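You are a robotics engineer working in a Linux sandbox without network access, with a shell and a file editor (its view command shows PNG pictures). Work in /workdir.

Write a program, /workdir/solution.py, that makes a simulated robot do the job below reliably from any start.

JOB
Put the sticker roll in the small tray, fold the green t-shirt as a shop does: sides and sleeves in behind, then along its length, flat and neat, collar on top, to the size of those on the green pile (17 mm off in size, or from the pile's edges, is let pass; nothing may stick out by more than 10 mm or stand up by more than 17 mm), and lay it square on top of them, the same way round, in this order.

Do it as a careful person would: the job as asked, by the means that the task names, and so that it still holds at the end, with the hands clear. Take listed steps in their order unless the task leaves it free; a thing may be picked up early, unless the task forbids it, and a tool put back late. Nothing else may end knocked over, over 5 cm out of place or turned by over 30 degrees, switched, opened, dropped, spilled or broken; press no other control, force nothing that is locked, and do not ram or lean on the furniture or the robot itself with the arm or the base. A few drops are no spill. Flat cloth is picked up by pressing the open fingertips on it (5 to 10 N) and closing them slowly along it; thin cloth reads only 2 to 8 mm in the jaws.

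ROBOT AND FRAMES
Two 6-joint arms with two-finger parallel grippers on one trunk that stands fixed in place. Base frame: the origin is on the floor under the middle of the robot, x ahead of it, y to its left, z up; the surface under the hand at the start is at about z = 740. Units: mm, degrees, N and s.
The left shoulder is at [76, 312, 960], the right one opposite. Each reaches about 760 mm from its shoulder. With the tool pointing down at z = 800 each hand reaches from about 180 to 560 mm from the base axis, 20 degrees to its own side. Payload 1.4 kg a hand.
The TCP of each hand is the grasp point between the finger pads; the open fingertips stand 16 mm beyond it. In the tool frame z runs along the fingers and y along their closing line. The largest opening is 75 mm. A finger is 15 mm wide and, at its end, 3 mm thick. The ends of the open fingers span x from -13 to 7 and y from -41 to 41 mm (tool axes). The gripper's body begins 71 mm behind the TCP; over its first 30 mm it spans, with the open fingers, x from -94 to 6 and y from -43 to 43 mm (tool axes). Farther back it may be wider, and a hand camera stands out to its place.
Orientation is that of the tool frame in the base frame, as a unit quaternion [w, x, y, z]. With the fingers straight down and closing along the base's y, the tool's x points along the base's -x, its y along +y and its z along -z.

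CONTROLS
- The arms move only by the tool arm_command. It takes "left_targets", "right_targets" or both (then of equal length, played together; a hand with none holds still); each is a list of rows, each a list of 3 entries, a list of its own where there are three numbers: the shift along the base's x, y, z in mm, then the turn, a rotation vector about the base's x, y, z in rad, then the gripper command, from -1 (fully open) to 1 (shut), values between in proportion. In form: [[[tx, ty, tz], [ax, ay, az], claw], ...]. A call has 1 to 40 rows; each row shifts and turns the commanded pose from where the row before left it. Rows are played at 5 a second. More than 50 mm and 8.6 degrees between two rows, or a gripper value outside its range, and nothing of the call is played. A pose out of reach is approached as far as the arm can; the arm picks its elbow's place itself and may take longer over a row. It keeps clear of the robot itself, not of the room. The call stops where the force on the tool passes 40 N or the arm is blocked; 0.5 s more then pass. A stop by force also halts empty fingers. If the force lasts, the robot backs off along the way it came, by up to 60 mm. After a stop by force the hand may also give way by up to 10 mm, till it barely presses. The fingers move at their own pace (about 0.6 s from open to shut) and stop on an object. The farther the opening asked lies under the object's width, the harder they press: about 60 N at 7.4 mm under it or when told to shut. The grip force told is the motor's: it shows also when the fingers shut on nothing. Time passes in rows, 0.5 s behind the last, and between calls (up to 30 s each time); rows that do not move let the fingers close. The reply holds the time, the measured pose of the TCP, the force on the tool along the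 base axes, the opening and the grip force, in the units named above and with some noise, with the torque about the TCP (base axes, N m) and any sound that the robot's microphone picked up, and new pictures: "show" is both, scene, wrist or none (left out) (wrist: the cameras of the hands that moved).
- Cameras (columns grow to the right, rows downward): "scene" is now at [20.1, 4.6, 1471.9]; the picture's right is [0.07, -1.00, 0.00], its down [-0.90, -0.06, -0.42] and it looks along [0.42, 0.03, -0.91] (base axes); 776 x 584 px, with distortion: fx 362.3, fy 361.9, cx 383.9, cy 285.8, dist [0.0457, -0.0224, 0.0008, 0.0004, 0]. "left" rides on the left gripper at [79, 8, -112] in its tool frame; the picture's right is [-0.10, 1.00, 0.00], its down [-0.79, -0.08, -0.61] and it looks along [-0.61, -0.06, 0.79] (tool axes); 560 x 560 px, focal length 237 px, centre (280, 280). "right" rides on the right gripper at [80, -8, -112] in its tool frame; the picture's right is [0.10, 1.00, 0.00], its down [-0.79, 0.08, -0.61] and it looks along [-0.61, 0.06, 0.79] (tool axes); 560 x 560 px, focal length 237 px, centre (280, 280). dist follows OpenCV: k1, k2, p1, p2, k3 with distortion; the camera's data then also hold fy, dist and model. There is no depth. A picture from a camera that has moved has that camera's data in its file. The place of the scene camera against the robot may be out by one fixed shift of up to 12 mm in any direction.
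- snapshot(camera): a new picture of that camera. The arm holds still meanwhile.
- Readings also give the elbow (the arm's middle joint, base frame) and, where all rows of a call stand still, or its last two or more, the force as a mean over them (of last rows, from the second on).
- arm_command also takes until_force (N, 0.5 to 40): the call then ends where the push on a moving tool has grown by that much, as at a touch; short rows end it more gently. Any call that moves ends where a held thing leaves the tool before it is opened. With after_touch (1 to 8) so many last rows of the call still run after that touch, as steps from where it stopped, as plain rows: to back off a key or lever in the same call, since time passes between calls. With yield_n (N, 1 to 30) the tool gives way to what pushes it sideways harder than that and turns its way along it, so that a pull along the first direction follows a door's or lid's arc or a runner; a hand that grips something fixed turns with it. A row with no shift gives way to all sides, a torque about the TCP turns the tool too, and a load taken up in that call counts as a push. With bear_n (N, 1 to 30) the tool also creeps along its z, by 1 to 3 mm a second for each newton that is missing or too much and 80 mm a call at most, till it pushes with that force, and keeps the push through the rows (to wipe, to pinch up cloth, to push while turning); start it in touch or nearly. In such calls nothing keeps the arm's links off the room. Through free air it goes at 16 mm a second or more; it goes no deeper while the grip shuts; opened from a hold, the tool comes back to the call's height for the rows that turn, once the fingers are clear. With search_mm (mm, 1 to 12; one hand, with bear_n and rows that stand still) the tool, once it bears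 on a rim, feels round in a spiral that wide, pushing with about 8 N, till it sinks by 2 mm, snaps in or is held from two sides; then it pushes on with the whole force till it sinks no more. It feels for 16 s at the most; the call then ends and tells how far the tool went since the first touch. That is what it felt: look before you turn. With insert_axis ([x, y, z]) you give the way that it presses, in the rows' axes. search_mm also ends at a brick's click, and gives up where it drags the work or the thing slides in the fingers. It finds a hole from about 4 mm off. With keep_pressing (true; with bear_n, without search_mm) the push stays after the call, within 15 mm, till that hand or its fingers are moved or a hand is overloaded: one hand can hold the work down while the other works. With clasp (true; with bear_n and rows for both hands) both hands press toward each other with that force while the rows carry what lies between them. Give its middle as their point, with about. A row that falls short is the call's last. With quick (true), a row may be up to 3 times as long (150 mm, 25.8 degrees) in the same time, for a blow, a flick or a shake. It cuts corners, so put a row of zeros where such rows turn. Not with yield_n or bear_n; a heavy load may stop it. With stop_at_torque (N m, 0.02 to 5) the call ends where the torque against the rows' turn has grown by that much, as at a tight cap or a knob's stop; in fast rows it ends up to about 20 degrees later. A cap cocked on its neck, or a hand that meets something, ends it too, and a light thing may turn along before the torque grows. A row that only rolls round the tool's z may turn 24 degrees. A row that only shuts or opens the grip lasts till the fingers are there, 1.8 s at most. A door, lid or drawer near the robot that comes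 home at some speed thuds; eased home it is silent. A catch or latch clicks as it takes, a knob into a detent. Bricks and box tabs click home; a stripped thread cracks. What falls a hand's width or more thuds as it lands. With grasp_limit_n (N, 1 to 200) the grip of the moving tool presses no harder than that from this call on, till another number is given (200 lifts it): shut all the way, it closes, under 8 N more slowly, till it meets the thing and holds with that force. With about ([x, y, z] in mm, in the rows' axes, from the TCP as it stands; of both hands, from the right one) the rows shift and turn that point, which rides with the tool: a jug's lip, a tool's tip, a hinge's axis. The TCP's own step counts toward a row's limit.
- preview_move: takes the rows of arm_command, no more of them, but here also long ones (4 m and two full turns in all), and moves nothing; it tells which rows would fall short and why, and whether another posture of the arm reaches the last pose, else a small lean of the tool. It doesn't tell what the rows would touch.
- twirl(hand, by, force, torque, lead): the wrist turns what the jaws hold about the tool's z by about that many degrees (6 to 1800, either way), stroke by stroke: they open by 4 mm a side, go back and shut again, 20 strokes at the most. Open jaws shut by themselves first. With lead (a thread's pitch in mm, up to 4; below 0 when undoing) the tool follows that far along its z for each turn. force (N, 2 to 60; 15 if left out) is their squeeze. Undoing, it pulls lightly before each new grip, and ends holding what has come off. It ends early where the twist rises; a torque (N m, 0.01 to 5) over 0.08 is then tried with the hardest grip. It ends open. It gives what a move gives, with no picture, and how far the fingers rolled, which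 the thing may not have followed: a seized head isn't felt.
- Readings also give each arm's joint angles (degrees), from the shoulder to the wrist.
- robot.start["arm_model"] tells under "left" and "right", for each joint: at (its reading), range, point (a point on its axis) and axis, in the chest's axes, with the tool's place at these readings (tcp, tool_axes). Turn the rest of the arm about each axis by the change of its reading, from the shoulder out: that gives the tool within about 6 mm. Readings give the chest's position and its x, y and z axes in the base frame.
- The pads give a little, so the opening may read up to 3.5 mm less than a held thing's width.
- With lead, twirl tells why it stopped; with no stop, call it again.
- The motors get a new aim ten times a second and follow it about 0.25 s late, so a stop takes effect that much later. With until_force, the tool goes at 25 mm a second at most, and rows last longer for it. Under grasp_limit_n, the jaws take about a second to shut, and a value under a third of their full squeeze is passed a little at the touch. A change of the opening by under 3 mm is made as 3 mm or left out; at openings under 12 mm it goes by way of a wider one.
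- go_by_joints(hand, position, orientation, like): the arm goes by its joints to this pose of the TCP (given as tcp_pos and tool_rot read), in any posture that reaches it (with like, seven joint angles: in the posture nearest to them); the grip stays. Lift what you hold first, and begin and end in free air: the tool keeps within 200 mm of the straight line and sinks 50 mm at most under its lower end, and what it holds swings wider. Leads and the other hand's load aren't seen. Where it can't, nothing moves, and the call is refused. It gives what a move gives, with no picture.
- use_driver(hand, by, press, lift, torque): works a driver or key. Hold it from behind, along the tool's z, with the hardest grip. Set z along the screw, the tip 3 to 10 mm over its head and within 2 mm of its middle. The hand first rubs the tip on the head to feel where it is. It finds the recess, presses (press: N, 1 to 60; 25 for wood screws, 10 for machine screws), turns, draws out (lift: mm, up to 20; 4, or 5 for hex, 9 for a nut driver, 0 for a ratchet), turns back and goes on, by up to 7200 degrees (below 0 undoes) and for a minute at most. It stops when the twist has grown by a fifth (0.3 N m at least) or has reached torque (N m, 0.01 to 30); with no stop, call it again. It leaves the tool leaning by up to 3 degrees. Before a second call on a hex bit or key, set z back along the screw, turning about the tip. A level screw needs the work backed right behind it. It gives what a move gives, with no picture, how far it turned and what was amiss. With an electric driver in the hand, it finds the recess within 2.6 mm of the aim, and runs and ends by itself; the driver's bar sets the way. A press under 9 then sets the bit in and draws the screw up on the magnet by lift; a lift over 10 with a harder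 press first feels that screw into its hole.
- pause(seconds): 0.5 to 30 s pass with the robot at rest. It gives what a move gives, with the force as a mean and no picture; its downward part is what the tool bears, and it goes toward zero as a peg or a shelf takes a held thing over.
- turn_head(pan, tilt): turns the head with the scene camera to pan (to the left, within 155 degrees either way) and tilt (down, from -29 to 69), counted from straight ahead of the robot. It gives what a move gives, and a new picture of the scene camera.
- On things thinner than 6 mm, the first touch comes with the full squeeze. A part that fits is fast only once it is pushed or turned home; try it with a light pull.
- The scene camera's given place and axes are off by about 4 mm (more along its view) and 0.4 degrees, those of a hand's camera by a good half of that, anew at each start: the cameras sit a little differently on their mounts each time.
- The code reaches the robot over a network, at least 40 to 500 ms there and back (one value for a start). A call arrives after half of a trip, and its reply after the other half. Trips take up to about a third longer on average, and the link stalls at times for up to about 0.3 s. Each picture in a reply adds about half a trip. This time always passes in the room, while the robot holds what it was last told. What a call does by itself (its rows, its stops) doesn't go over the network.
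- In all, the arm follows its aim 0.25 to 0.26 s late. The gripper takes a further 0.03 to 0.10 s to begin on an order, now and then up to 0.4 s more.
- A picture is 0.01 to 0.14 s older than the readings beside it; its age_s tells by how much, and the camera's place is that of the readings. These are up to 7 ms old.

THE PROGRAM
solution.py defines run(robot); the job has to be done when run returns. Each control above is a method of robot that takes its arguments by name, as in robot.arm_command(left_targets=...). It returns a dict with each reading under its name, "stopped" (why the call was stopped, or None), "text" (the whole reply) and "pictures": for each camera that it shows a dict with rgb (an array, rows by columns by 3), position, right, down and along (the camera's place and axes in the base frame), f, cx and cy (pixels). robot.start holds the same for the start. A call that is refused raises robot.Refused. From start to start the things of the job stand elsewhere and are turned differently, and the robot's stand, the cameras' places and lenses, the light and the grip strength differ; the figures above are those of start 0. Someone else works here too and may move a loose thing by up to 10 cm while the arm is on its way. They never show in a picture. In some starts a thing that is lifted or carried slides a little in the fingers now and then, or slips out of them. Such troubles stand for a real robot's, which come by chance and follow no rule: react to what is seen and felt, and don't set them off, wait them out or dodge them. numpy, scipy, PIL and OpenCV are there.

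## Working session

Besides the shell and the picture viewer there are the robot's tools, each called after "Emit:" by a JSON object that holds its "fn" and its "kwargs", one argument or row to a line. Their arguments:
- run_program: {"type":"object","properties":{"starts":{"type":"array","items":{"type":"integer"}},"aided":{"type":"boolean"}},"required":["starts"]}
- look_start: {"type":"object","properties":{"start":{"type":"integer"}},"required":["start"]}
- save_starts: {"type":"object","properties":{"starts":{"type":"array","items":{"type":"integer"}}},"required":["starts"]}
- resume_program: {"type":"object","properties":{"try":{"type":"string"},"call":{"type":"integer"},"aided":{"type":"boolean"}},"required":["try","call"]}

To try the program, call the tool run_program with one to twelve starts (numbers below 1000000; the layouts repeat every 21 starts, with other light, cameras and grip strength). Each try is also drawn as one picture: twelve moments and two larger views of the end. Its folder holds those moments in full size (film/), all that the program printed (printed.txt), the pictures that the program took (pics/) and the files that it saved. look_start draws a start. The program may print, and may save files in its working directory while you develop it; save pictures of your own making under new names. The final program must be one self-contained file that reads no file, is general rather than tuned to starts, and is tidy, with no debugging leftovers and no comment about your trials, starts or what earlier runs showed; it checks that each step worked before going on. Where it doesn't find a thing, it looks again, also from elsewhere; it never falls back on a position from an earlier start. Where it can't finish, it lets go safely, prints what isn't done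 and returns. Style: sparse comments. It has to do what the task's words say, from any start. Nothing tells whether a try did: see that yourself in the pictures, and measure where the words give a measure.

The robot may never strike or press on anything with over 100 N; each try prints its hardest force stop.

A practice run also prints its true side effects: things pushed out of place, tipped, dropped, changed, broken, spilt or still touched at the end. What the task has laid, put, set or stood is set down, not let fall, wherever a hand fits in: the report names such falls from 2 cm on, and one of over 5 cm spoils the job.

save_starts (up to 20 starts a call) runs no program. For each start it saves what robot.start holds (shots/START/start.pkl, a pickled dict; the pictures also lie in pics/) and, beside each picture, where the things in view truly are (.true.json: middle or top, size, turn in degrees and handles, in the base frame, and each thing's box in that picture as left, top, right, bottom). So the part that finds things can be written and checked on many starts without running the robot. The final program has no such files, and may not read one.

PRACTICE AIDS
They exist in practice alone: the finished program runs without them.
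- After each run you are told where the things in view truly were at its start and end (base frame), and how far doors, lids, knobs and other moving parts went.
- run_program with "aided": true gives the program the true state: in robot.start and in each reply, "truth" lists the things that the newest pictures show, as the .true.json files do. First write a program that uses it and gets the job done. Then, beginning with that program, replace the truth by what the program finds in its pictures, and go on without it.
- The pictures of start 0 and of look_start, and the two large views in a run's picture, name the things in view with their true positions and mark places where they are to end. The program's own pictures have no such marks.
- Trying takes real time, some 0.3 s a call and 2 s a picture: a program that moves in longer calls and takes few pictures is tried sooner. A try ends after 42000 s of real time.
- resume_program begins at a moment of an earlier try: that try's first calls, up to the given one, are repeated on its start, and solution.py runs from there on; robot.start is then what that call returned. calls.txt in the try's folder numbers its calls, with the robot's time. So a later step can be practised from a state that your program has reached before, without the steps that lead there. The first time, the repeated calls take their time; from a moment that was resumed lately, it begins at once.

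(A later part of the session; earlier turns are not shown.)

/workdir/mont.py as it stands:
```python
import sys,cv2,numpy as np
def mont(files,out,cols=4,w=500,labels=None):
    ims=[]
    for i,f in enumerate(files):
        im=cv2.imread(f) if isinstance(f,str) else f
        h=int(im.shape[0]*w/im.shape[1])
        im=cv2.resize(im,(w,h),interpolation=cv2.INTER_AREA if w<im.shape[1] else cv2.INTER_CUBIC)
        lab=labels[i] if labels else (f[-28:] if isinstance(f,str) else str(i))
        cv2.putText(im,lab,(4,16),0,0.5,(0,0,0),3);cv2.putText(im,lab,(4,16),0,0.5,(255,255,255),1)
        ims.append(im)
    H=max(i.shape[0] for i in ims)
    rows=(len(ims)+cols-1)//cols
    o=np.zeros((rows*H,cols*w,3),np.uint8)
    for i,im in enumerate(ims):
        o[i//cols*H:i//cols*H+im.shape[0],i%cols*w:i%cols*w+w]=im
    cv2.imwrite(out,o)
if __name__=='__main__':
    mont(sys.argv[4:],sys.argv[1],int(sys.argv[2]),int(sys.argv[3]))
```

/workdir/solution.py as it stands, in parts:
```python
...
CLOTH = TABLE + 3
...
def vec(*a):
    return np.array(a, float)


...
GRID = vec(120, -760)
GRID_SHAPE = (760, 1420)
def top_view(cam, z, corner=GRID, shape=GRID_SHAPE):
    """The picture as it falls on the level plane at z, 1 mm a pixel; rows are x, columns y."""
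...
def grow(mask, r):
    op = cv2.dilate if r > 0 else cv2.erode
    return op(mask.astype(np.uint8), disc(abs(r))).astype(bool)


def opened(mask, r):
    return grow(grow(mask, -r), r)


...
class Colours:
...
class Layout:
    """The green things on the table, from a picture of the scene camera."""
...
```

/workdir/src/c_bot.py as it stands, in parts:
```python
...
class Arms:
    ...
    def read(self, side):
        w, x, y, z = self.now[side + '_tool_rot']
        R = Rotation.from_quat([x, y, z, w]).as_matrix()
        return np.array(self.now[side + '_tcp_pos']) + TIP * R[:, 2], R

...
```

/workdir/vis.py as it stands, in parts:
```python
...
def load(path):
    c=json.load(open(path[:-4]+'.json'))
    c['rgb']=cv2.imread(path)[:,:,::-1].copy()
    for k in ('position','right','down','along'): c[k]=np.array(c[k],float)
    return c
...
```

Emit:
{"fn": "run_program", "kwargs": {
  "starts": [0,1,2,3,5,6,7,9,11,12,14,19],
  "aided": true
}}

```text
start 0: the program ran to its end; ended at 335 s after 225 calls; force stops 0; side effects: none; picture: runs/026_start0/film.png
truly, at the start (base frame, mm): sticker roll middle [529.0, 326.0, 754.0], turned 89.0 degrees; green t-shirt middle [449.0, 51.0, 742.0], its own corners (two of the hem, then the upper outer ends) [[615.0, 283.0, 742.0], [282.0, 283.0, 742.0], [196.0, -63.0, 743.0], [701.0, -63.0, 743.0]], the middle of its top edge [448.0, -151.0, 742.0], 100% lying open; folded green t-shirt middle [395.0, -293.0, 771.0], turned -88.0 degrees; folded green t-shirt middle [396.0, -287.0, 750.0], turned -91.0 degrees; small tray middle [611.0, -279.0, 751.0], turned 167.0 degrees
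truly, at the end (base frame, mm): sticker roll middle [616.0, -274.0, 758.0], turned 12.0 degrees; prize dish top [611.0, -279.0, 744.0], turned 167.0 degrees; green t-shirt middle [380.0, -271.0, 792.0], its own corners (two of the hem, then the upper outer ends) [[473.0, -211.0, 788.0], [460.0, -307.0, 797.0], [447.0, -247.0, 794.0], [442.0, -289.0, 799.0]], the middle of its top edge [492.0, -278.0, 783.0], 29% lying open; folded green t-shirt middle [390.0, -270.0, 771.0], turned -89.0 degrees; folded green t-shirt middle [392.0, -265.0, 750.0], turned -89.0 degrees
Trying again: the shirt has been moved.

start 1: the program ran to its end; ended at 264 s after 214 calls; force stops 0; side effects: none; picture: runs/026_start1/film.png
truly, at the start (base frame, mm): sticker roll middle [339.0, 261.0, 754.0], turned 170.0 degrees; prize dish top [627.0, -376.0, 744.0], turned -180.0 degrees; green t-shirt middle [427.0, -12.0, 742.0], its own corners (two of the hem, then the upper outer ends) [[577.0, 231.0, 742.0], [245.0, 208.0, 742.0], [184.0, -144.0, 743.0], [687.0, -109.0, 743.0]], the middle of its top edge [442.0, -214.0, 742.0], 100% lying open; folded green t-shirt middle [424.0, -375.0, 771.0], turned -83.0 degrees; folded green t-shirt middle [424.0, -367.0, 750.0], turned -86.0 degrees; small tray middle [627.0, -376.0, 751.0], turned -180.0 degrees
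truly, at the end (base frame, mm): sticker roll middle [624.0, -371.0, 758.0], turned 90.0 degrees; prize dish top [627.0, -376.0, 744.0], turned -180.0 degrees; green t-shirt middle [409.0, -364.0, 792.0], its own corners (two of the hem, then the upper outer ends) [[504.0, -306.0, 783.0], [500.0, -397.0, 786.0], [487.0, -349.0, 789.0], [457.0, -418.0, 800.0]], the middle of its top edge [517.0, -356.0, 783.0], 28% lying open; folded green t-shirt middle [420.0, -370.0, 771.0], turned -88.0 degrees; folded green t-shirt middle [423.0, -366.0, 750.0], turned -87.0 degrees

start 2: the program ran to its end; ended at 103 s after 90 calls; force stops 0; side effects: none; picture: runs/026_start2/film.png
truly, at the start (base frame, mm): sticker roll middle [323.0, 312.0, 754.0], turned 46.0 degrees; prize dish top [631.0, -318.0, 744.0], turned -166.0 degrees; green t-shirt middle [405.0, 5.0, 742.0], its own corners (two of the hem, then the upper outer ends) [[525.0, 264.0, 742.0], [198.0, 202.0, 742.0], [179.0, -155.0, 743.0], [675.0, -60.0, 743.0]], the middle of its top edge [443.0, -194.0, 742.0], 100% lying open; folded green t-shirt middle [423.0, -343.0, 771.0], turned -85.0 degrees; folded green t-shirt middle [421.0, -342.0, 750.0], turned -88.0 degrees
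truly, at the end (base frame, mm): sticker roll middle [640.0, -311.0, 758.0], turned -35.0 degrees; prize dish top [631.0, -318.0, 744.0], turned -166.0 degrees; green t-shirt middle [405.0, 5.0, 742.0], its own corners (two of the hem, then the upper outer ends) [[525.0, 264.0, 742.0], [198.0, 202.0, 742.0], [179.0, -155.0, 742.0], [675.0, -60.0, 742.0]], the middle of its top edge [443.0, -194.0, 742.0], 100% lying open; folded green t-shirt middle [423.0, -343.0, 771.0], turned -85.0 degrees; folded green t-shirt middle [421.0, -342.0, 750.0], turned -88.0 degrees
Trying again: the shirt has been moved.
Trying again: the shirt has been moved.
Trying again: the shirt has been moved.
Stopped: the shirt has been moved. Not done: folding the sides in, folding the shirt onto the pile, smoothing it and putting the pile back.

start 3: the program ran to its end; ended at 248 s after 187 calls; force stops 0; side effects: none; picture: runs/026_start3/film.png
truly, at the start (base frame, mm): sticker roll middle [402.0, 421.0, 754.0], turned 55.0 degrees; prize dish top [621.0, -303.0, 744.0], turned 170.0 degrees; green t-shirt middle [415.0, 85.0, 742.0], its own corners (two of the hem, then the upper outer ends) [[553.0, 335.0, 742.0], [222.0, 295.0, 742.0], [178.0, -59.0, 743.0], [679.0, 1.0, 743.0]], the middle of its top edge [439.0, -116.0, 742.0], 100% lying open; folded green t-shirt middle [406.0, -259.0, 771.0], turned -86.0 degrees; folded green t-shirt middle [405.0, -256.0, 750.0], turned -89.0 degrees; small tray middle [621.0, -303.0, 751.0], turned 170.0 degrees
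truly, at the end (base frame, mm): sticker roll middle [613.0, -312.0, 758.0], turned -36.0 degrees; prize dish top [621.0, -303.0, 744.0], turned 170.0 degrees; green t-shirt middle [402.0, -251.0, 792.0], its own corners (two of the hem, then the upper outer ends) [[501.0, -179.0, 787.0], [496.0, -277.0, 790.0], [481.0, -234.0, 790.0], [446.0, -300.0, 796.0]], the middle of its top edge [508.0, -237.0, 783.0], 28% lying open; folded green t-shirt middle [406.0, -258.0, 771.0], turned -87.0 degrees; folded green t-shirt middle [404.0, -255.0, 750.0], turned -89.0 degrees

start 5: the program ran to its end; ended at 333 s after 208 calls; force stops 0; side effects: none; picture: runs/026_start5/film.png
truly, at the start (base frame, mm): sticker roll middle [315.0, 269.0, 754.0], turned -128.0 degrees; prize dish top [649.0, -321.0, 744.0], turned -179.0 degrees; green t-shirt middle [435.0, 8.0, 742.0], its own corners (two of the hem, then the upper outer ends) [[566.0, 261.0, 742.0], [237.0, 214.0, 742.0], [201.0, -141.0, 743.0], [701.0, -70.0, 743.0]], the middle of its top edge [463.0, -193.0, 742.0], 100% lying open; folded green t-shirt middle [443.0, -347.0, 771.0], turned -85.0 degrees; folded green t-shirt middle [441.0, -345.0, 750.0], turned -88.0 degrees; small tray middle [649.0, -321.0, 751.0], turned -179.0 degrees
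truly, at the end (base frame, mm): sticker roll middle [659.0, -310.0, 758.0], turned 158.0 degrees; prize dish top [649.0, -321.0, 744.0], turned -179.0 degrees; green t-shirt middle [399.0, -348.0, 793.0], its own corners (two of the hem, then the upper outer ends) [[493.0, -278.0, 788.0], [491.0, -355.0, 793.0], [456.0, -310.0, 792.0], [452.0, -374.0, 797.0]], the middle of its top edge [502.0, -334.0, 784.0], 27% lying open; folded green t-shirt middle [407.0, -349.0, 771.0], turned -84.0 degrees; folded green t-shirt middle [410.0, -348.0, 750.0], turned -86.0 degrees

start 6: the program ran to its end; ended at 297 s after 220 calls; force stops 0; side effects: none; picture: runs/026_start6/film.png
truly, at the start (base frame, mm): sticker roll middle [437.0, 368.0, 754.0], turned -34.0 degrees; prize dish top [658.0, -340.0, 744.0], turned -178.0 degrees; green t-shirt middle [444.0, 15.0, 742.0], its own corners (two of the hem, then the upper outer ends) [[584.0, 264.0, 742.0], [253.0, 228.0, 742.0], [206.0, -126.0, 743.0], [707.0, -71.0, 743.0]], the middle of its top edge [466.0, -186.0, 742.0], 100% lying open; folded green t-shirt middle [451.0, -349.0, 771.0], turned -84.0 degrees; folded green t-shirt middle [451.0, -344.0, 750.0], turned -86.0 degrees
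truly, at the end (base frame, mm): sticker roll middle [663.0, -336.0, 758.0], turned -127.0 degrees; prize dish top [658.0, -340.0, 744.0], turned -178.0 degrees; green t-shirt middle [426.0, -339.0, 793.0], its own corners (two of the hem, then the upper outer ends) [[523.0, -287.0, 783.0], [519.0, -359.0, 786.0], [491.0, -297.0, 794.0], [476.0, -385.0, 802.0]], the middle of its top edge [534.0, -338.0, 783.0], 26% lying open; folded green t-shirt middle [432.0, -344.0, 771.0], turned -89.0 degrees; folded green t-shirt middle [434.0, -345.0, 750.0], turned -89.0 degrees

start 7: the program ran to its end; ended at 253 s after 187 calls; force stops 0; side effects: none; picture: runs/026_start7/film.png
truly, at the start (base frame, mm): sticker roll middle [441.0, 458.0, 754.0], turned 69.0 degrees; prize dish top [636.0, -193.0, 744.0], turned -175.0 degrees; green t-shirt middle [416.0, 119.0, 742.0], its own corners (two of the hem, then the upper outer ends) [[547.0, 372.0, 742.0], [217.0, 324.0, 742.0], [183.0, -31.0, 743.0], [682.0, 42.0, 743.0]], the middle of its top edge [445.0, -82.0, 742.0], 100% lying open; folded green t-shirt middle [423.0, -240.0, 771.0], turned -70.0 degrees; folded green t-shirt middle [421.0, -232.0, 750.0], turned -72.0 degrees; small tray middle [636.0, -193.0, 751.0], turned -175.0 degrees
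truly, at the end (base frame, mm): sticker roll middle [638.0, -184.0, 758.0], turned -26.0 degrees; prize dish top [636.0, -193.0, 744.0], turned -175.0 degrees; green t-shirt middle [411.0, -233.0, 792.0], its own corners (two of the hem, then the upper outer ends) [[491.0, -140.0, 786.0], [510.0, -233.0, 792.0], [474.0, -185.0, 790.0], [472.0, -226.0, 795.0]], the middle of its top edge [512.0, -210.0, 789.0], 29% lying open; folded green t-shirt middle [416.0, -235.0, 771.0], turned -74.0 degrees; folded green t-shirt middle [415.0, -226.0, 750.0], turned -76.0 degrees

start 9: the program ran to its end; ended at 325 s after 214 calls; force stops 0; side effects: none; picture: runs/026_start9/film.png
truly, at the start (base frame, mm): sticker roll middle [525.0, 240.0, 754.0], turned -62.0 degrees; prize dish top [646.0, -423.0, 744.0], turned -176.0 degrees; green t-shirt middle [422.0, -74.0, 742.0], its own corners (two of the hem, then the upper outer ends) [[554.0, 179.0, 742.0], [224.0, 132.0, 742.0], [188.0, -223.0, 743.0], [688.0, -152.0, 743.0]], the middle of its top edge [450.0, -275.0, 742.0], 100% lying open; folded green t-shirt middle [437.0, -443.0, 771.0], turned -81.0 degrees; folded green t-shirt middle [437.0, -437.0, 750.0], turned -84.0 degrees; footstool leg middle [567.0, 572.0, 619.0], turned -176.0 degrees; small tray middle [646.0, -423.0, 751.0], turned -176.0 degrees
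truly, at the end (base frame, mm): sticker roll middle [640.0, -421.0, 758.0], turned -141.0 degrees; prize dish top [646.0, -423.0, 744.0], turned -176.0 degrees; green t-shirt middle [418.0, -437.0, 791.0], its own corners (two of the hem, then the upper outer ends) [[482.0, -381.0, 789.0], [497.0, -472.0, 790.0], [486.0, -400.0, 785.0], [490.0, -453.0, 793.0]], the middle of its top edge [533.0, -413.0, 783.0], 32% lying open; folded green t-shirt middle [438.0, -437.0, 771.0], turned -82.0 degrees; folded green t-shirt middle [439.0, -430.0, 750.0], turned -81.0 degrees

start 11: the program ran to its end; ended at 292 s after 206 calls; force stops 0; side effects: none; picture: runs/026_start11/film.png
truly, at the start (base frame, mm): sticker roll middle [457.0, 261.0, 754.0], turned -150.0 degrees; prize dish top [637.0, -403.0, 744.0], turned 180.0 degrees; green t-shirt middle [438.0, -67.0, 742.0], its own corners (two of the hem, then the upper outer ends) [[587.0, 177.0, 742.0], [255.0, 152.0, 742.0], [195.0, -200.0, 743.0], [698.0, -162.0, 743.0]], the middle of its top edge [453.0, -269.0, 742.0], 100% lying open; folded green t-shirt middle [423.0, -410.0, 771.0], turned -95.0 degrees; folded green t-shirt middle [421.0, -412.0, 750.0], turned -98.0 degrees
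truly, at the end (base frame, mm): sticker roll middle [637.0, -394.0, 758.0], turned 131.0 degrees; prize dish top [636.0, -404.0, 744.0], turned 179.0 degrees; green t-shirt middle [402.0, -405.0, 794.0], its own corners (two of the hem, then the upper outer ends) [[469.0, -375.0, 804.0], [480.0, -445.0, 792.0], [462.0, -382.0, 802.0], [442.0, -459.0, 801.0]], the middle of its top edge [505.0, -424.0, 783.0], 27% lying open; folded green t-shirt middle [412.0, -408.0, 771.0], turned -99.0 degrees; folded green t-shirt middle [412.0, -413.0, 750.0], turned -99.0 degrees

start 12: the program ran to its end; ended at 290 s after 214 calls; force stops 0; side effects: none; picture: runs/026_start12/film.png
truly, at the start (base frame, mm): sticker roll middle [368.0, 304.0, 754.0], turned 178.0 degrees; prize dish top [658.0, -322.0, 744.0], turned -177.0 degrees; green t-shirt middle [437.0, 29.0, 742.0], its own corners (two of the hem, then the upper outer ends) [[572.0, 281.0, 742.0], [242.0, 238.0, 742.0], [202.0, -117.0, 743.0], [702.0, -52.0, 743.0]], the middle of its top edge [463.0, -172.0, 742.0], 100% lying open; folded green t-shirt middle [448.0, -333.0, 771.0], turned -85.0 degrees; folded green t-shirt middle [446.0, -330.0, 750.0], turned -87.0 degrees
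truly, at the end (base frame, mm): sticker roll middle [668.0, -314.0, 758.0], turned 101.0 degrees; prize dish top [658.0, -322.0, 744.0], turned -177.0 degrees; green t-shirt middle [427.0, -325.0, 794.0], its own corners (two of the hem, then the upper outer ends) [[512.0, -260.0, 783.0], [539.0, -351.0, 786.0], [462.0, -266.0, 797.0], [478.0, -372.0, 796.0]], the middle of its top edge [528.0, -311.0, 784.0], 26% lying open; folded green t-shirt middle [433.0, -334.0, 771.0], turned -82.0 degrees; folded green t-shirt middle [433.0, -329.0, 750.0], turned -85.0 degrees

start 14: the program ran to its end; ended at 309 s after 218 calls; force stops 0; side effects: none; picture: runs/026_start14/film.png
truly, at the start (base frame, mm): sticker roll middle [501.0, 201.0, 754.0], turned -74.0 degrees; green t-shirt middle [487.0, -137.0, 742.0], its own corners (two of the hem, then the upper outer ends) [[661.0, 90.0, 742.0], [328.0, 100.0, 742.0], [232.0, -244.0, 743.0], [736.0, -259.0, 743.0]], the middle of its top edge [481.0, -339.0, 742.0], 100% lying open; folded green t-shirt middle [446.0, -491.0, 771.0], turned -96.0 degrees; folded green t-shirt middle [445.0, -489.0, 750.0], turned -99.0 degrees
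truly, at the end (base frame, mm): sticker roll middle [656.0, -517.0, 758.0], turned -159.0 degrees; prize dish top [650.0, -519.0, 744.0], turned 174.0 degrees; green t-shirt middle [429.0, -484.0, 793.0], its own corners (two of the hem, then the upper outer ends) [[507.0, -431.0, 785.0], [510.0, -539.0, 793.0], [478.0, -461.0, 794.0], [492.0, -495.0, 800.0]], the middle of its top edge [539.0, -481.0, 783.0], 30% lying open; folded green t-shirt middle [449.0, -487.0, 771.0], turned -91.0 degrees; folded green t-shirt middle [451.0, -482.0, 750.0], turned -92.0 degrees

start 19: the program ran to its end; ended at 335 s after 222 calls; force stops 0; side effects: none; picture: runs/026_start19/film.png
truly, at the start (base frame, mm): sticker roll middle [358.0, 361.0, 754.0], turned -148.0 degrees; prize dish top [657.0, -239.0, 744.0], turned -175.0 degrees; green t-shirt middle [427.0, 90.0, 742.0], its own corners (two of the hem, then the upper outer ends) [[555.0, 345.0, 742.0], [226.0, 293.0, 742.0], [196.0, -63.0, 743.0], [694.0, 17.0, 743.0]], the middle of its top edge [459.0, -110.0, 742.0], 100% lying open; folded green t-shirt middle [462.0, -289.0, 771.0], turned -82.0 degrees; folded green t-shirt middle [461.0, -284.0, 750.0], turned -84.0 degrees
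truly, at the end (base frame, mm): sticker roll middle [661.0, -231.0, 758.0], turned 120.0 degrees; prize dish top [657.0, -239.0, 744.0], turned -175.0 degrees; green t-shirt middle [447.0, -284.0, 793.0], its own corners (two of the hem, then the upper outer ends) [[531.0, -239.0, 796.0], [552.0, -289.0, 786.0], [487.0, -219.0, 792.0], [530.0, -306.0, 802.0]], the middle of its top edge [552.0, -276.0, 786.0], 26% lying open; folded green t-shirt middle [455.0, -290.0, 771.0], turned -80.0 degrees; folded green t-shirt middle [456.0, -288.0, 750.0], turned -83.0 degrees
```

```bash
cd /workdir && cat > sum.py <<'EOF'
import sys,glob,re,ast
for d in sorted(glob.glob('runs/%s_*'%sys.argv[1]),key=lambda d:int(re.findall(r'\d+',d)[-1])):
    try: T=open(d+'/log.txt').read()
    except OSError: continue
    T=re.sub(r'np\.float64\(([^)]*)\)',r'\1',T); o=[d.split('_')[-1][5:]]
    for l in T.split('\n'):
        if l.startswith('PARAM'): o.append(re.sub(r"[{}':,]",'',l[l.index('{'):]))
        if l.startswith('PINCH'): o.append('\n  '*(l[6] in 'c')+l[6]+' '+'/'.join(re.findall(r'\], ([\d.]+)\)',l)))
        if l.startswith('STRIP strip'):
            e=ast.literal_eval(l[l.index('[['):l.index(']]')+2]); own=re.findall(r'own (\[\[.*\]\])',l)
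            own=ast.literal_eval(own[0]) if own else [[0,0]]*4
            o.append('w%s sp%s own%s'%([b-a for a,b in e],re.findall(r'spot \[\d+, (-?\d+)',l)[0],[c[1] for c in own]))
        if l.startswith(('LAY','VACATED','LOOK','SQUARE')): o.append(l)
        if l.startswith('END top'):
            C=ast.literal_eval(l[l.index('[['):l.index(']]')+2]); own=ast.literal_eval(re.findall(r'own (\[\[.*?\]\])',l)[0]); tag=re.findall(r'\] (\w) pile',l)[0]
            if len(sys.argv)<3 or tag in sys.argv[2]:
                o.append('\n   %s top%s %s W%d hem%s sl%s n%s'%(tag,l.split()[2][:3],C,C[3][1]-C[2][1],[c[1] for c in own[:2]],[c[1] for c in own[2:]],re.findall(r'neck (\[.*?\])',l)[0]))
        if 'stopped' in l and 'left the tool' not in l: o.append('STOP '+l[l.index('stopped'):][:90])
    o+=['%s%d'%(k,T.count(k)) for k in ('lack ','preview','out of reach') if k in T]
    print(' '.join(o).replace(', ',','))
EOF
python3 sum.py 026 ef; python3 pk.py 026 end_f
```

```text
0 hem 182 shoulder 180 apart 46 flare 0 a 4.2/2.7 b 3.0/3.4 w[190,180,177,173,178] sp-12 own[40,-43,17,-53] w[190,180,178,173,178] sp-11 own[40,-43,17,-53] 
  c 6.8/6.5 d 6.8/6.8 LAY 9 8 W205 c0 LAY 5 6 W205 c0 
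   e top817 [[-104,-90],[-106,88],[111,-76],[84,108]] W184 hem[60,-37] sl[23,-20] n[105,-7] 
   f top812 [[-107,-92],[-108,88],[98,-88],[82,107]] W195 hem[58,-38] sl[22,-20] n[102,-10]
1 hem 174 shoulder 174 apart 47 flare 0 a 3.3/4.1 b 4.1/3.7 w[181,172,168,166,171] sp3 own[20,-60,48,-69] 
  c 5.5/5.9 d 7.0/7.0 LAY 3 -5 W200 c0 LAY 7 2 W204 c0 
   e top826 [[-103,-83],[-109,91],[73,-107],[96,100]] W207 hem[58,-31] sl[18,-50] n[102,11] 
   f top814 [[-107,-82],[-110,91],[71,-108],[93,99]] W207 hem[59,-31] sl[17,-51] n[98,8]
2 hem 182 shoulder 180 apart 46 flare 10
3 hem 174 shoulder 174 apart 47 flare 10 a 4.3/3.1 b 2.8/4.0 w[172,174,171,175,180] sp7 own[35,-36,53,-57] 
  c 6.5/5.9 d 7.1/7.4 LAY -1 -8 W203 c0 LAY 6 2 W198 c0 
   e top818 [[-92,-86],[-106,89],[85,-105],[86,114]] W219 hem[74,-23] sl[21,-44] n[104,16] 
   f top814 [[-95,-85],[-107,89],[81,-107],[86,114]] W221 hem[74,-24] sl[20,-44] n[103,16]
5 hem 182 shoulder 180 apart 46 flare 0 a 4.1/3.3 b 3.7/3.3 w[179,175,174,174,181] sp-4 own[45,-23,66,-38] 
  c 6.7/5.9 d 7.0/7.0 LAY 5 4 W209 c0 
   e top814 [[-94,-93],[-111,82],[95,-96],[78,110]] W206 hem[60,-14] sl[33,-31] n[99,5] 
   f top810 [[-95,-94],[-114,81],[90,-92],[83,105]] W197 hem[62,-15] sl[33,-29] n[96,5]
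6 hem 174 shoulder 174 apart 47 flare 0 LOOK failed the roll and the tray do not both show LOOK failed the roll and the tray do not both show LOOK failed the roll and the tray do not both show a 4.0/3.5 b 3.9/3.5 w[170,167,166,164,169] sp-2 own[21,-19,70,-52] 
  c 6.9/6.0 d 6.8/6.7 LAY 4 -8 W186 c0 LAY 6 0 W188 c0 
   e top817 [[-95,-84],[-111,79],[95,-91],[95,99]] W190 hem[56,-16] sl[47,-40] n[104,7] 
   f top813 [[-98,-80],[-113,77],[90,-94],[92,99]] W193 hem[55,-17] sl[46,-41] n[102,5]
7 hem 182 shoulder 180 apart 46 flare 10 a 4.1/4.4 b 3.7/3.6 w[180,178,175,174,182] sp-8 own[45,-24,45,-35] 
  c 6.5/5.3 d 6.6/7.0 LAY 0 -5 W217 c0 LAY 8 2 W215 c0 
   e top821 [[-93,-92],[-107,86],[85,-109],[88,101]] W210 hem[68,-23] sl[33,-6] n[100,-2] 
   f top815 [[-96,-91],[-108,84],[84,-109],[87,101]] W210 hem[71,-24] sl[32,-7] n[99,-2]
9 hem 174 shoulder 174 apart 47 flare 10 a 3.9/3.9 b 3.5/3.5 w[174,173,176,177,185] sp5 own[25,-38,38,-57] 
  c 6.6/5.1 d 6.6/6.6 LAY 13 8 W209 c0 LAY 9 5 W210 c0 
   e top815 [[-120,-90],[-123,89],[87,-106],[87,111]] W217 hem[49,-43] sl[31,-23] n[101,12] 
   f top811 [[-123,-90],[-125,88],[83,-108],[82,111]] W219 hem[49,-43] sl[31,-23] n[97,11]
11 hem 182 shoulder 180 apart 46 flare 0 a 3.7/3.7 b 3.1/3.5 w[175,174,176,174,181] sp1 own[31,-15,61,-48] 
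  c 6.6/5.3 d 6.8/7.3 LAY -2 0 W203 c0 
   e top819 [[-94,-92],[-113,82],[93,-99],[91,97]] W196 hem[42,-24] sl[34,-45] n[99,0] 
   f top819 [[-100,-92],[-114,82],[87,-100],[82,98]] W198 hem[43,-25] sl[35,-45] n[94,-1]
12 hem 174 shoulder 174 apart 47 flare 0 a 4.1/4.1 b 3.8/3.5 w[173,167,166,163,164] sp-5 own[32,-18,77,-50] 
  c 5.2/6.4 d 6.7/6.7 LAY 5 -16 W171 c0 LAY 7 2 W187 c0 
   e top820 [[-100,-66],[-105,85],[101,-75],[89,98]] W173 hem[63,-32] sl[67,-45] n[99,11] 
   f top815 [[-103,-68],[-107,83],[95,-79],[85,97]] W176 hem[62,-33] sl[63,-45] n[98,8]
14 hem 182 shoulder 180 apart 46 flare 10 a 3.8/3.3 b 4.3/3.1 w[184,181,185,183,189] sp-5 own[36,-32,45,-41] 
  c 6.1/5.2 d 6.6/7.0 LAY 11 16 W209 c0 LAY 7 8 W215 c0 LAY 7 4 W215 c0 
   e top815 [[-111,-87],[-120,87],[91,-93],[77,109]] W202 hem[54,-52] sl[27,-10] n[96,5] 
   f top814 [[-115,-86],[-124,87],[87,-90],[71,114]] W204 hem[58,-51] sl[27,-7] n[90,8]
19 hem 174 shoulder 174 apart 47 flare 10 a 4.0/3.0 b 4.0/3.6 w[164,159,159,160,171] sp-3 own[7,-28,75,-55] 
  c 5.3/6.8 d 7.0/6.7 LAY 0 -6 W175 c0 LAY 5 10 W185 c0 LAY 5 6 W191 c0 
   e top819 [[-94,-81],[-106,77],[92,-88],[79,111]] W199 hem[36,-17] sl[64,-28] n[102,-1] 
   f top814 [[-102,-78],[-108,77],[87,-92],[79,108]] W200 hem[36,-18] sl[63,-30] n[98,-5]
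```

View /workdir/pics/m3.png

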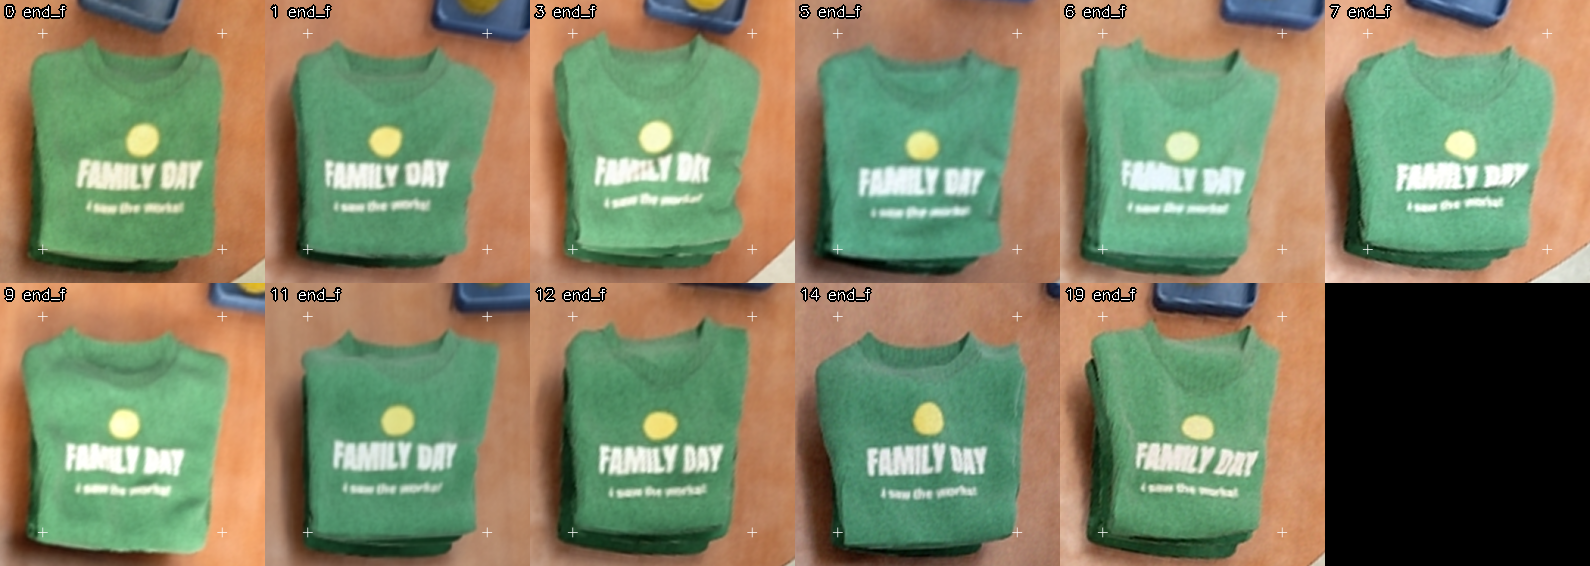

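```bash
cd /workdir && ls runs/026_start2/pics | grep scene.png | tr '\n' ' '; grep -B3 -A3 LOOK runs/026_start6/log.txt | cut -c1-120; cat > t38.py <<'EOF'
import glob,os,sys
from vis import load
from mont import mont
os.chdir('/tmp/fk'); exec(open('/workdir/solution.py').read())
d='/workdir/runs/026_start2'
lay=Layout(load(d+'/mapa.png')); m=lay.parts[0]
f=sorted(glob.glob(d+'/pics/*scene.png'))[-1]
cam=load(f); tv=top_view(cam,CLOTH); w=opened(Colours(tv).wood,2)&grow(m,-8)
print(w.sum(),tv[w].mean(0),np.median(lay.rgb[grow(m,30)&~grow(m,8)&lay.colours.wood],0))
im=tv.copy(); im[w]=(255,0,255)
mont([tv[:, :, ::-1][::-1,::-1].copy(),im[:, :, ::-1][::-1,::-1].copy()],'/workdir/pics/m4.png',2,700,['',''])
EOF
python3 t38.py
```

```text
000_scene.png 005_scene.png 006_scene.png 030_scene.png 057_scene.png 058_scene.png 062_scene.png 069_scene.png 073_scene.png 080_scene.png 084_scene.png 091_scene.png 095_scene.png   tray [140. 106.] 13074 0.45
  tray [121. 114.] 13373 1.0
SCENE None [ 661.93139648 -349.37316895  744.        ] [ 448.02726662 -353.64196982  778.        ]
LOOK failed the roll and the tray do not both show
  emblem 48
  roll score 0.22 53.0 30.0 20.0
  tray [107. 250.] 18792 0.0
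  tray [106. 141.] 12911 0.45
  tray [121. 114.] 13322 1.0
SCENE None [ 661.90734863 -349.53414917  744.        ] [ 448.00276977 -353.57947669  778.        ]
LOOK failed the roll and the tray do not both show
  emblem 48
  roll score 0.23 52.0 28.0 21.0
  tray [ 97. 240.] 14257 0.0
  tray [102. 143.] 12944 0.41
  tray [121. 113.] 13247 1.0
SCENE None [ 663.24243164 -350.45532227  744.        ] [ 448.91954071 -354.51161389  778.        ]
LOOK failed the roll and the tray do not both show
  emblem 48
  roll score 0.24 53.0 28.0 21.0
  tray [101. 258.] 18972 0.0
2079 [57.32948533 46.32659933 37.18759019] [219. 153. 112.]
```

View /workdir/pics/m4.png

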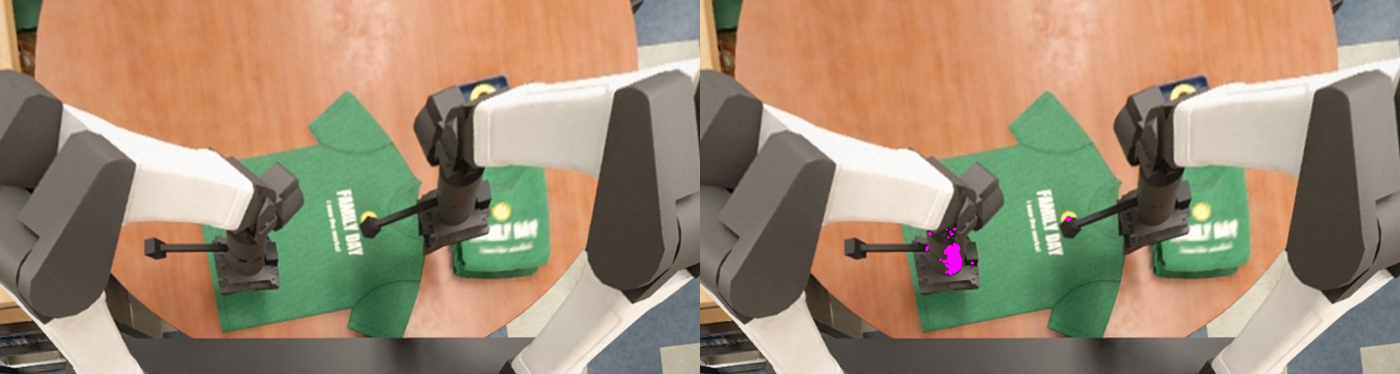

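```bash
cd /workdir && ls shots | tr '\n' ' '; grep -h "roll score" runs/026*/log.txt | awk '{print $3}' | sort -n | head -20 | tr '\n' ' '; cat > t39.py <<'EOF'
import glob,os,sys
from vis import load
from mont import mont
os.chdir('/tmp/fk'); exec(open('/workdir/solution.py').read())
ims=[];lab=[]
for d in sorted(glob.glob('/workdir/runs/026_*')):
    fs=sorted(glob.glob(d+'/pics/*scene.png'))
    for f in fs[2],d+'/mapa.png':
        cam=load(f); import re
        T=open(d+'/log.txt').read(); S=re.findall(r'SCENE \[\s*([-\d.]+)\s+([-\d.]+)',T); p=vec(*map(float,S[0 if 'pics' in f else -1]))
        ims.append(top_view(cam,769,p-60,(120,120))[::-1,::-1,::-1].copy()); lab.append(d[-2:])
mont(ims,'/workdir/pics/m4.png',12,120,lab)
EOF
python3 t39.py
```

```text
0 1 10 11 12 13 14 15 16 17 18 19 2 3 4 5 6 7 8 9 0.22 0.22 0.23 0.24 0.30 0.33 0.33 0.33 0.35 0.36 0.36 0.37 0.38 0.38 0.38 0.39 0.39 0.39 0.40 0.41 
```

View /workdir/pics/m4.png

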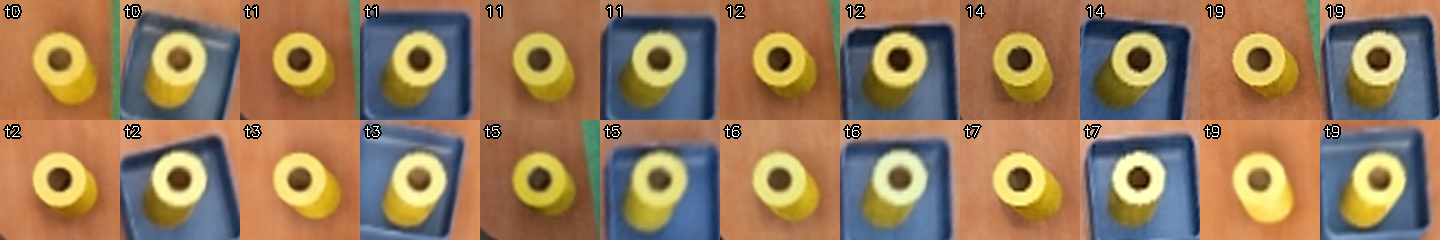

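Emit:
{"fn": "save_starts", "kwargs": {
  "starts": [21,22,23,24,25,26,27,28,29,30,31,32,33,34,35,36,37,38,39,40]
}}

```text
shots/21: start.pkl, pics/000_scene.true.json, pics/000_right.true.json, pics/000_left.true.json
shots/22: start.pkl, pics/000_scene.true.json, pics/000_right.true.json, pics/000_left.true.json
shots/23: start.pkl, pics/000_scene.true.json, pics/000_right.true.json, pics/000_left.true.json
shots/24: start.pkl, pics/000_scene.true.json, pics/000_right.true.json, pics/000_left.true.json
shots/25: start.pkl, pics/000_scene.true.json, pics/000_right.true.json, pics/000_left.true.json
shots/26: start.pkl, pics/000_scene.true.json, pics/000_right.true.json, pics/000_left.true.json
shots/27: start.pkl, pics/000_scene.true.json, pics/000_right.true.json, pics/000_left.true.json
shots/28: start.pkl, pics/000_scene.true.json, pics/000_right.true.json, pics/000_left.true.json
shots/29: start.pkl, pics/000_scene.true.json, pics/000_right.true.json, pics/000_left.true.json
shots/30: start.pkl, pics/000_scene.true.json, pics/000_right.true.json, pics/000_left.true.json
shots/31: start.pkl, pics/000_scene.true.json, pics/000_right.true.json, pics/000_left.true.json
shots/32: start.pkl, pics/000_scene.true.json, pics/000_right.true.json, pics/000_left.true.json
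shots/33: start.pkl, pics/000_scene.true.json, pics/000_right.true.json, pics/000_left.true.json
shots/34: start.pkl, pics/000_scene.true.json, pics/000_right.true.json, pics/000_left.true.json
shots/35: start.pkl, pics/000_scene.true.json, pics/000_right.true.json, pics/000_left.true.json
shots/36: start.pkl, pics/000_scene.true.json, pics/000_right.true.json, pics/000_left.true.json
shots/37: start.pkl, pics/000_scene.true.json, pics/000_right.true.json, pics/000_left.true.json
shots/38: start.pkl, pics/000_scene.true.json, pics/000_right.true.json, pics/000_left.true.json
shots/39: start.pkl, pics/000_scene.true.json, pics/000_right.true.json, pics/000_left.true.json
shots/40: start.pkl, pics/000_scene.true.json, pics/000_right.true.json, pics/000_left.true.json
```

Emit:
{"fn": "save_starts", "kwargs": {
  "starts": [42,43,44,45,46,47,48,49,50,51,52,53,54,55,56,57,58,59,60,61]
}}

```text
shots/42: start.pkl, pics/000_scene.true.json, pics/000_right.true.json, pics/000_left.true.json
shots/43: start.pkl, pics/000_scene.true.json, pics/000_right.true.json, pics/000_left.true.json
shots/44: start.pkl, pics/000_scene.true.json, pics/000_right.true.json, pics/000_left.true.json
shots/45: start.pkl, pics/000_scene.true.json, pics/000_right.true.json, pics/000_left.true.json
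shots/46: start.pkl, pics/000_scene.true.json, pics/000_right.true.json, pics/000_left.true.json
shots/47: start.pkl, pics/000_scene.true.json, pics/000_right.true.json, pics/000_left.true.json
shots/48: start.pkl, pics/000_scene.true.json, pics/000_right.true.json, pics/000_left.true.json
shots/49: start.pkl, pics/000_scene.true.json, pics/000_right.true.json, pics/000_left.true.json
shots/50: start.pkl, pics/000_scene.true.json, pics/000_right.true.json, pics/000_left.true.json
shots/51: start.pkl, pics/000_scene.true.json, pics/000_right.true.json, pics/000_left.true.json
shots/52: start.pkl, pics/000_scene.true.json, pics/000_right.true.json, pics/000_left.true.json
shots/53: start.pkl, pics/000_scene.true.json, pics/000_right.true.json, pics/000_left.true.json
shots/54: start.pkl, pics/000_scene.true.json, pics/000_right.true.json, pics/000_left.true.json
shots/55: start.pkl, pics/000_scene.true.json, pics/000_right.true.json, pics/000_left.true.json
shots/56: start.pkl, pics/000_scene.true.json, pics/000_right.true.json, pics/000_left.true.json
shots/57: start.pkl, pics/000_scene.true.json, pics/000_right.true.json, pics/000_left.true.json
shots/58: start.pkl, pics/000_scene.true.json, pics/000_right.true.json, pics/000_left.true.json
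shots/59: start.pkl, pics/000_scene.true.json, pics/000_right.true.json, pics/000_left.true.json
shots/60: start.pkl, pics/000_scene.true.json, pics/000_right.true.json, pics/000_left.true.json
shots/61: start.pkl, pics/000_scene.true.json, pics/000_right.true.json, pics/000_left.true.json
```

```bash
cd /workdir && cat > t40.py <<'EOF'
import glob,os,sys,json,re
from vis import load
from mont import mont
os.chdir('/tmp/fk'); exec(open('/workdir/solution.py').read())
radius = np.hypot(*np.mgrid[-38:39, -38:39])
bands = [np.float32((radius >= a) & (radius < b)) for a, b in ((0, 8), (15, 23), (31, 38))]
def con(f):
    hole, ring, around = (cv2.filter2D(f, -1, band / band.sum()) for band in bands)
    return np.maximum(ring - np.maximum(hole, around),0) / (ring + 50), ring
def scores(cam):
    r, g, b = cv2.split(top_view(cam, 769).astype(np.float32))
    yellow = np.maximum(np.minimum(r, 1.4 * g - 0.4 * r) - b, 0)
    (a,y),(c,_)=con(yellow),con(g)
    return dict(old=a,geo=np.sqrt(a*c),mix=(a+c)*np.minimum(y/40,1)/2)
items=[]
for k in list(range(20))+list(range(21,41))+list(range(42,62)):
    T=json.load(open('/workdir/shots/%d/pics/000_scene.true.json'%k)); T=T if isinstance(T,list) else [v for v in T.values() if isinstance(v,list)][0]
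    t=[t for t in T if t['name']=='sticker roll']
    items.append((str(k),'/workdir/shots/%d/pics/000_scene.png'%k,np.array(t[0]['centre'][:2]) if t else None))
for d in sorted(glob.glob('/workdir/runs/026_*')):
    S=re.findall(r'SCENE \[\s*([-\d.]+)\s+([-\d.]+)',open(d+'/log.txt').read()); items.append(('T'+d[-2:],d+'/mapa.png',vec(*map(float,S[-1]))))
out={};ims=[];lab=[]
for n,f,p in items:
    cam=load(f)
    near=np.zeros(GRID_SHAPE,bool)
    if p is not None:
        i,j=(p-GRID).astype(int); near[i-45:i+45,j-45:j+45]=True
    for k,s in scores(cam).items():
        out.setdefault(k,[]).append((n,s[near].max() if p is not None else 9,s[~near].max()))
    if n.isdigit() and int(n)>20: ims.append(top_view(cam,743)[::-1,::-1,::-1][100:,150:-100].copy()); lab.append(n)
for k,v in out.items():
    print(k,'lowest true',[(n,round(float(a),2)) for n,a,b in sorted(v,key=lambda r:r[1])[:8]],'highest false',[(n,round(float(b),2)) for n,a,b in sorted(v,key=lambda r:-r[2])[:4]])
mont(ims,'/workdir/pics/m4.png',8,200,lab)
EOF
python3 t40.py
```

```text
old lowest true [('Tt6', 0.22), ('60', 0.31), ('Tt7', 0.34), ('36', 0.35), ('35', 0.35), ('8', 0.37), ('30', 0.37), ('11', 0.37)] highest false [('28', 0.38), ('22', 0.35), ('54', 0.35), ('49', 0.34)]
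geo lowest true [('60', 0.2), ('8', 0.3), ('11', 0.31), ('Tt6', 0.31), ('56', 0.34), ('35', 0.35), ('36', 0.35), ('9', 0.36)] highest false [('54', 0.23), ('28', 0.23), ('7', 0.2), ('45', 0.2)]
mix lowest true [('60', 0.17), ('8', 0.3), ('11', 0.31), ('Tt6', 0.33), ('56', 0.34), ('35', 0.35), ('36', 0.35), ('9', 0.36)] highest false [('52', 0.21), ('22', 0.2), ('33', 0.2), ('18', 0.19)]
```

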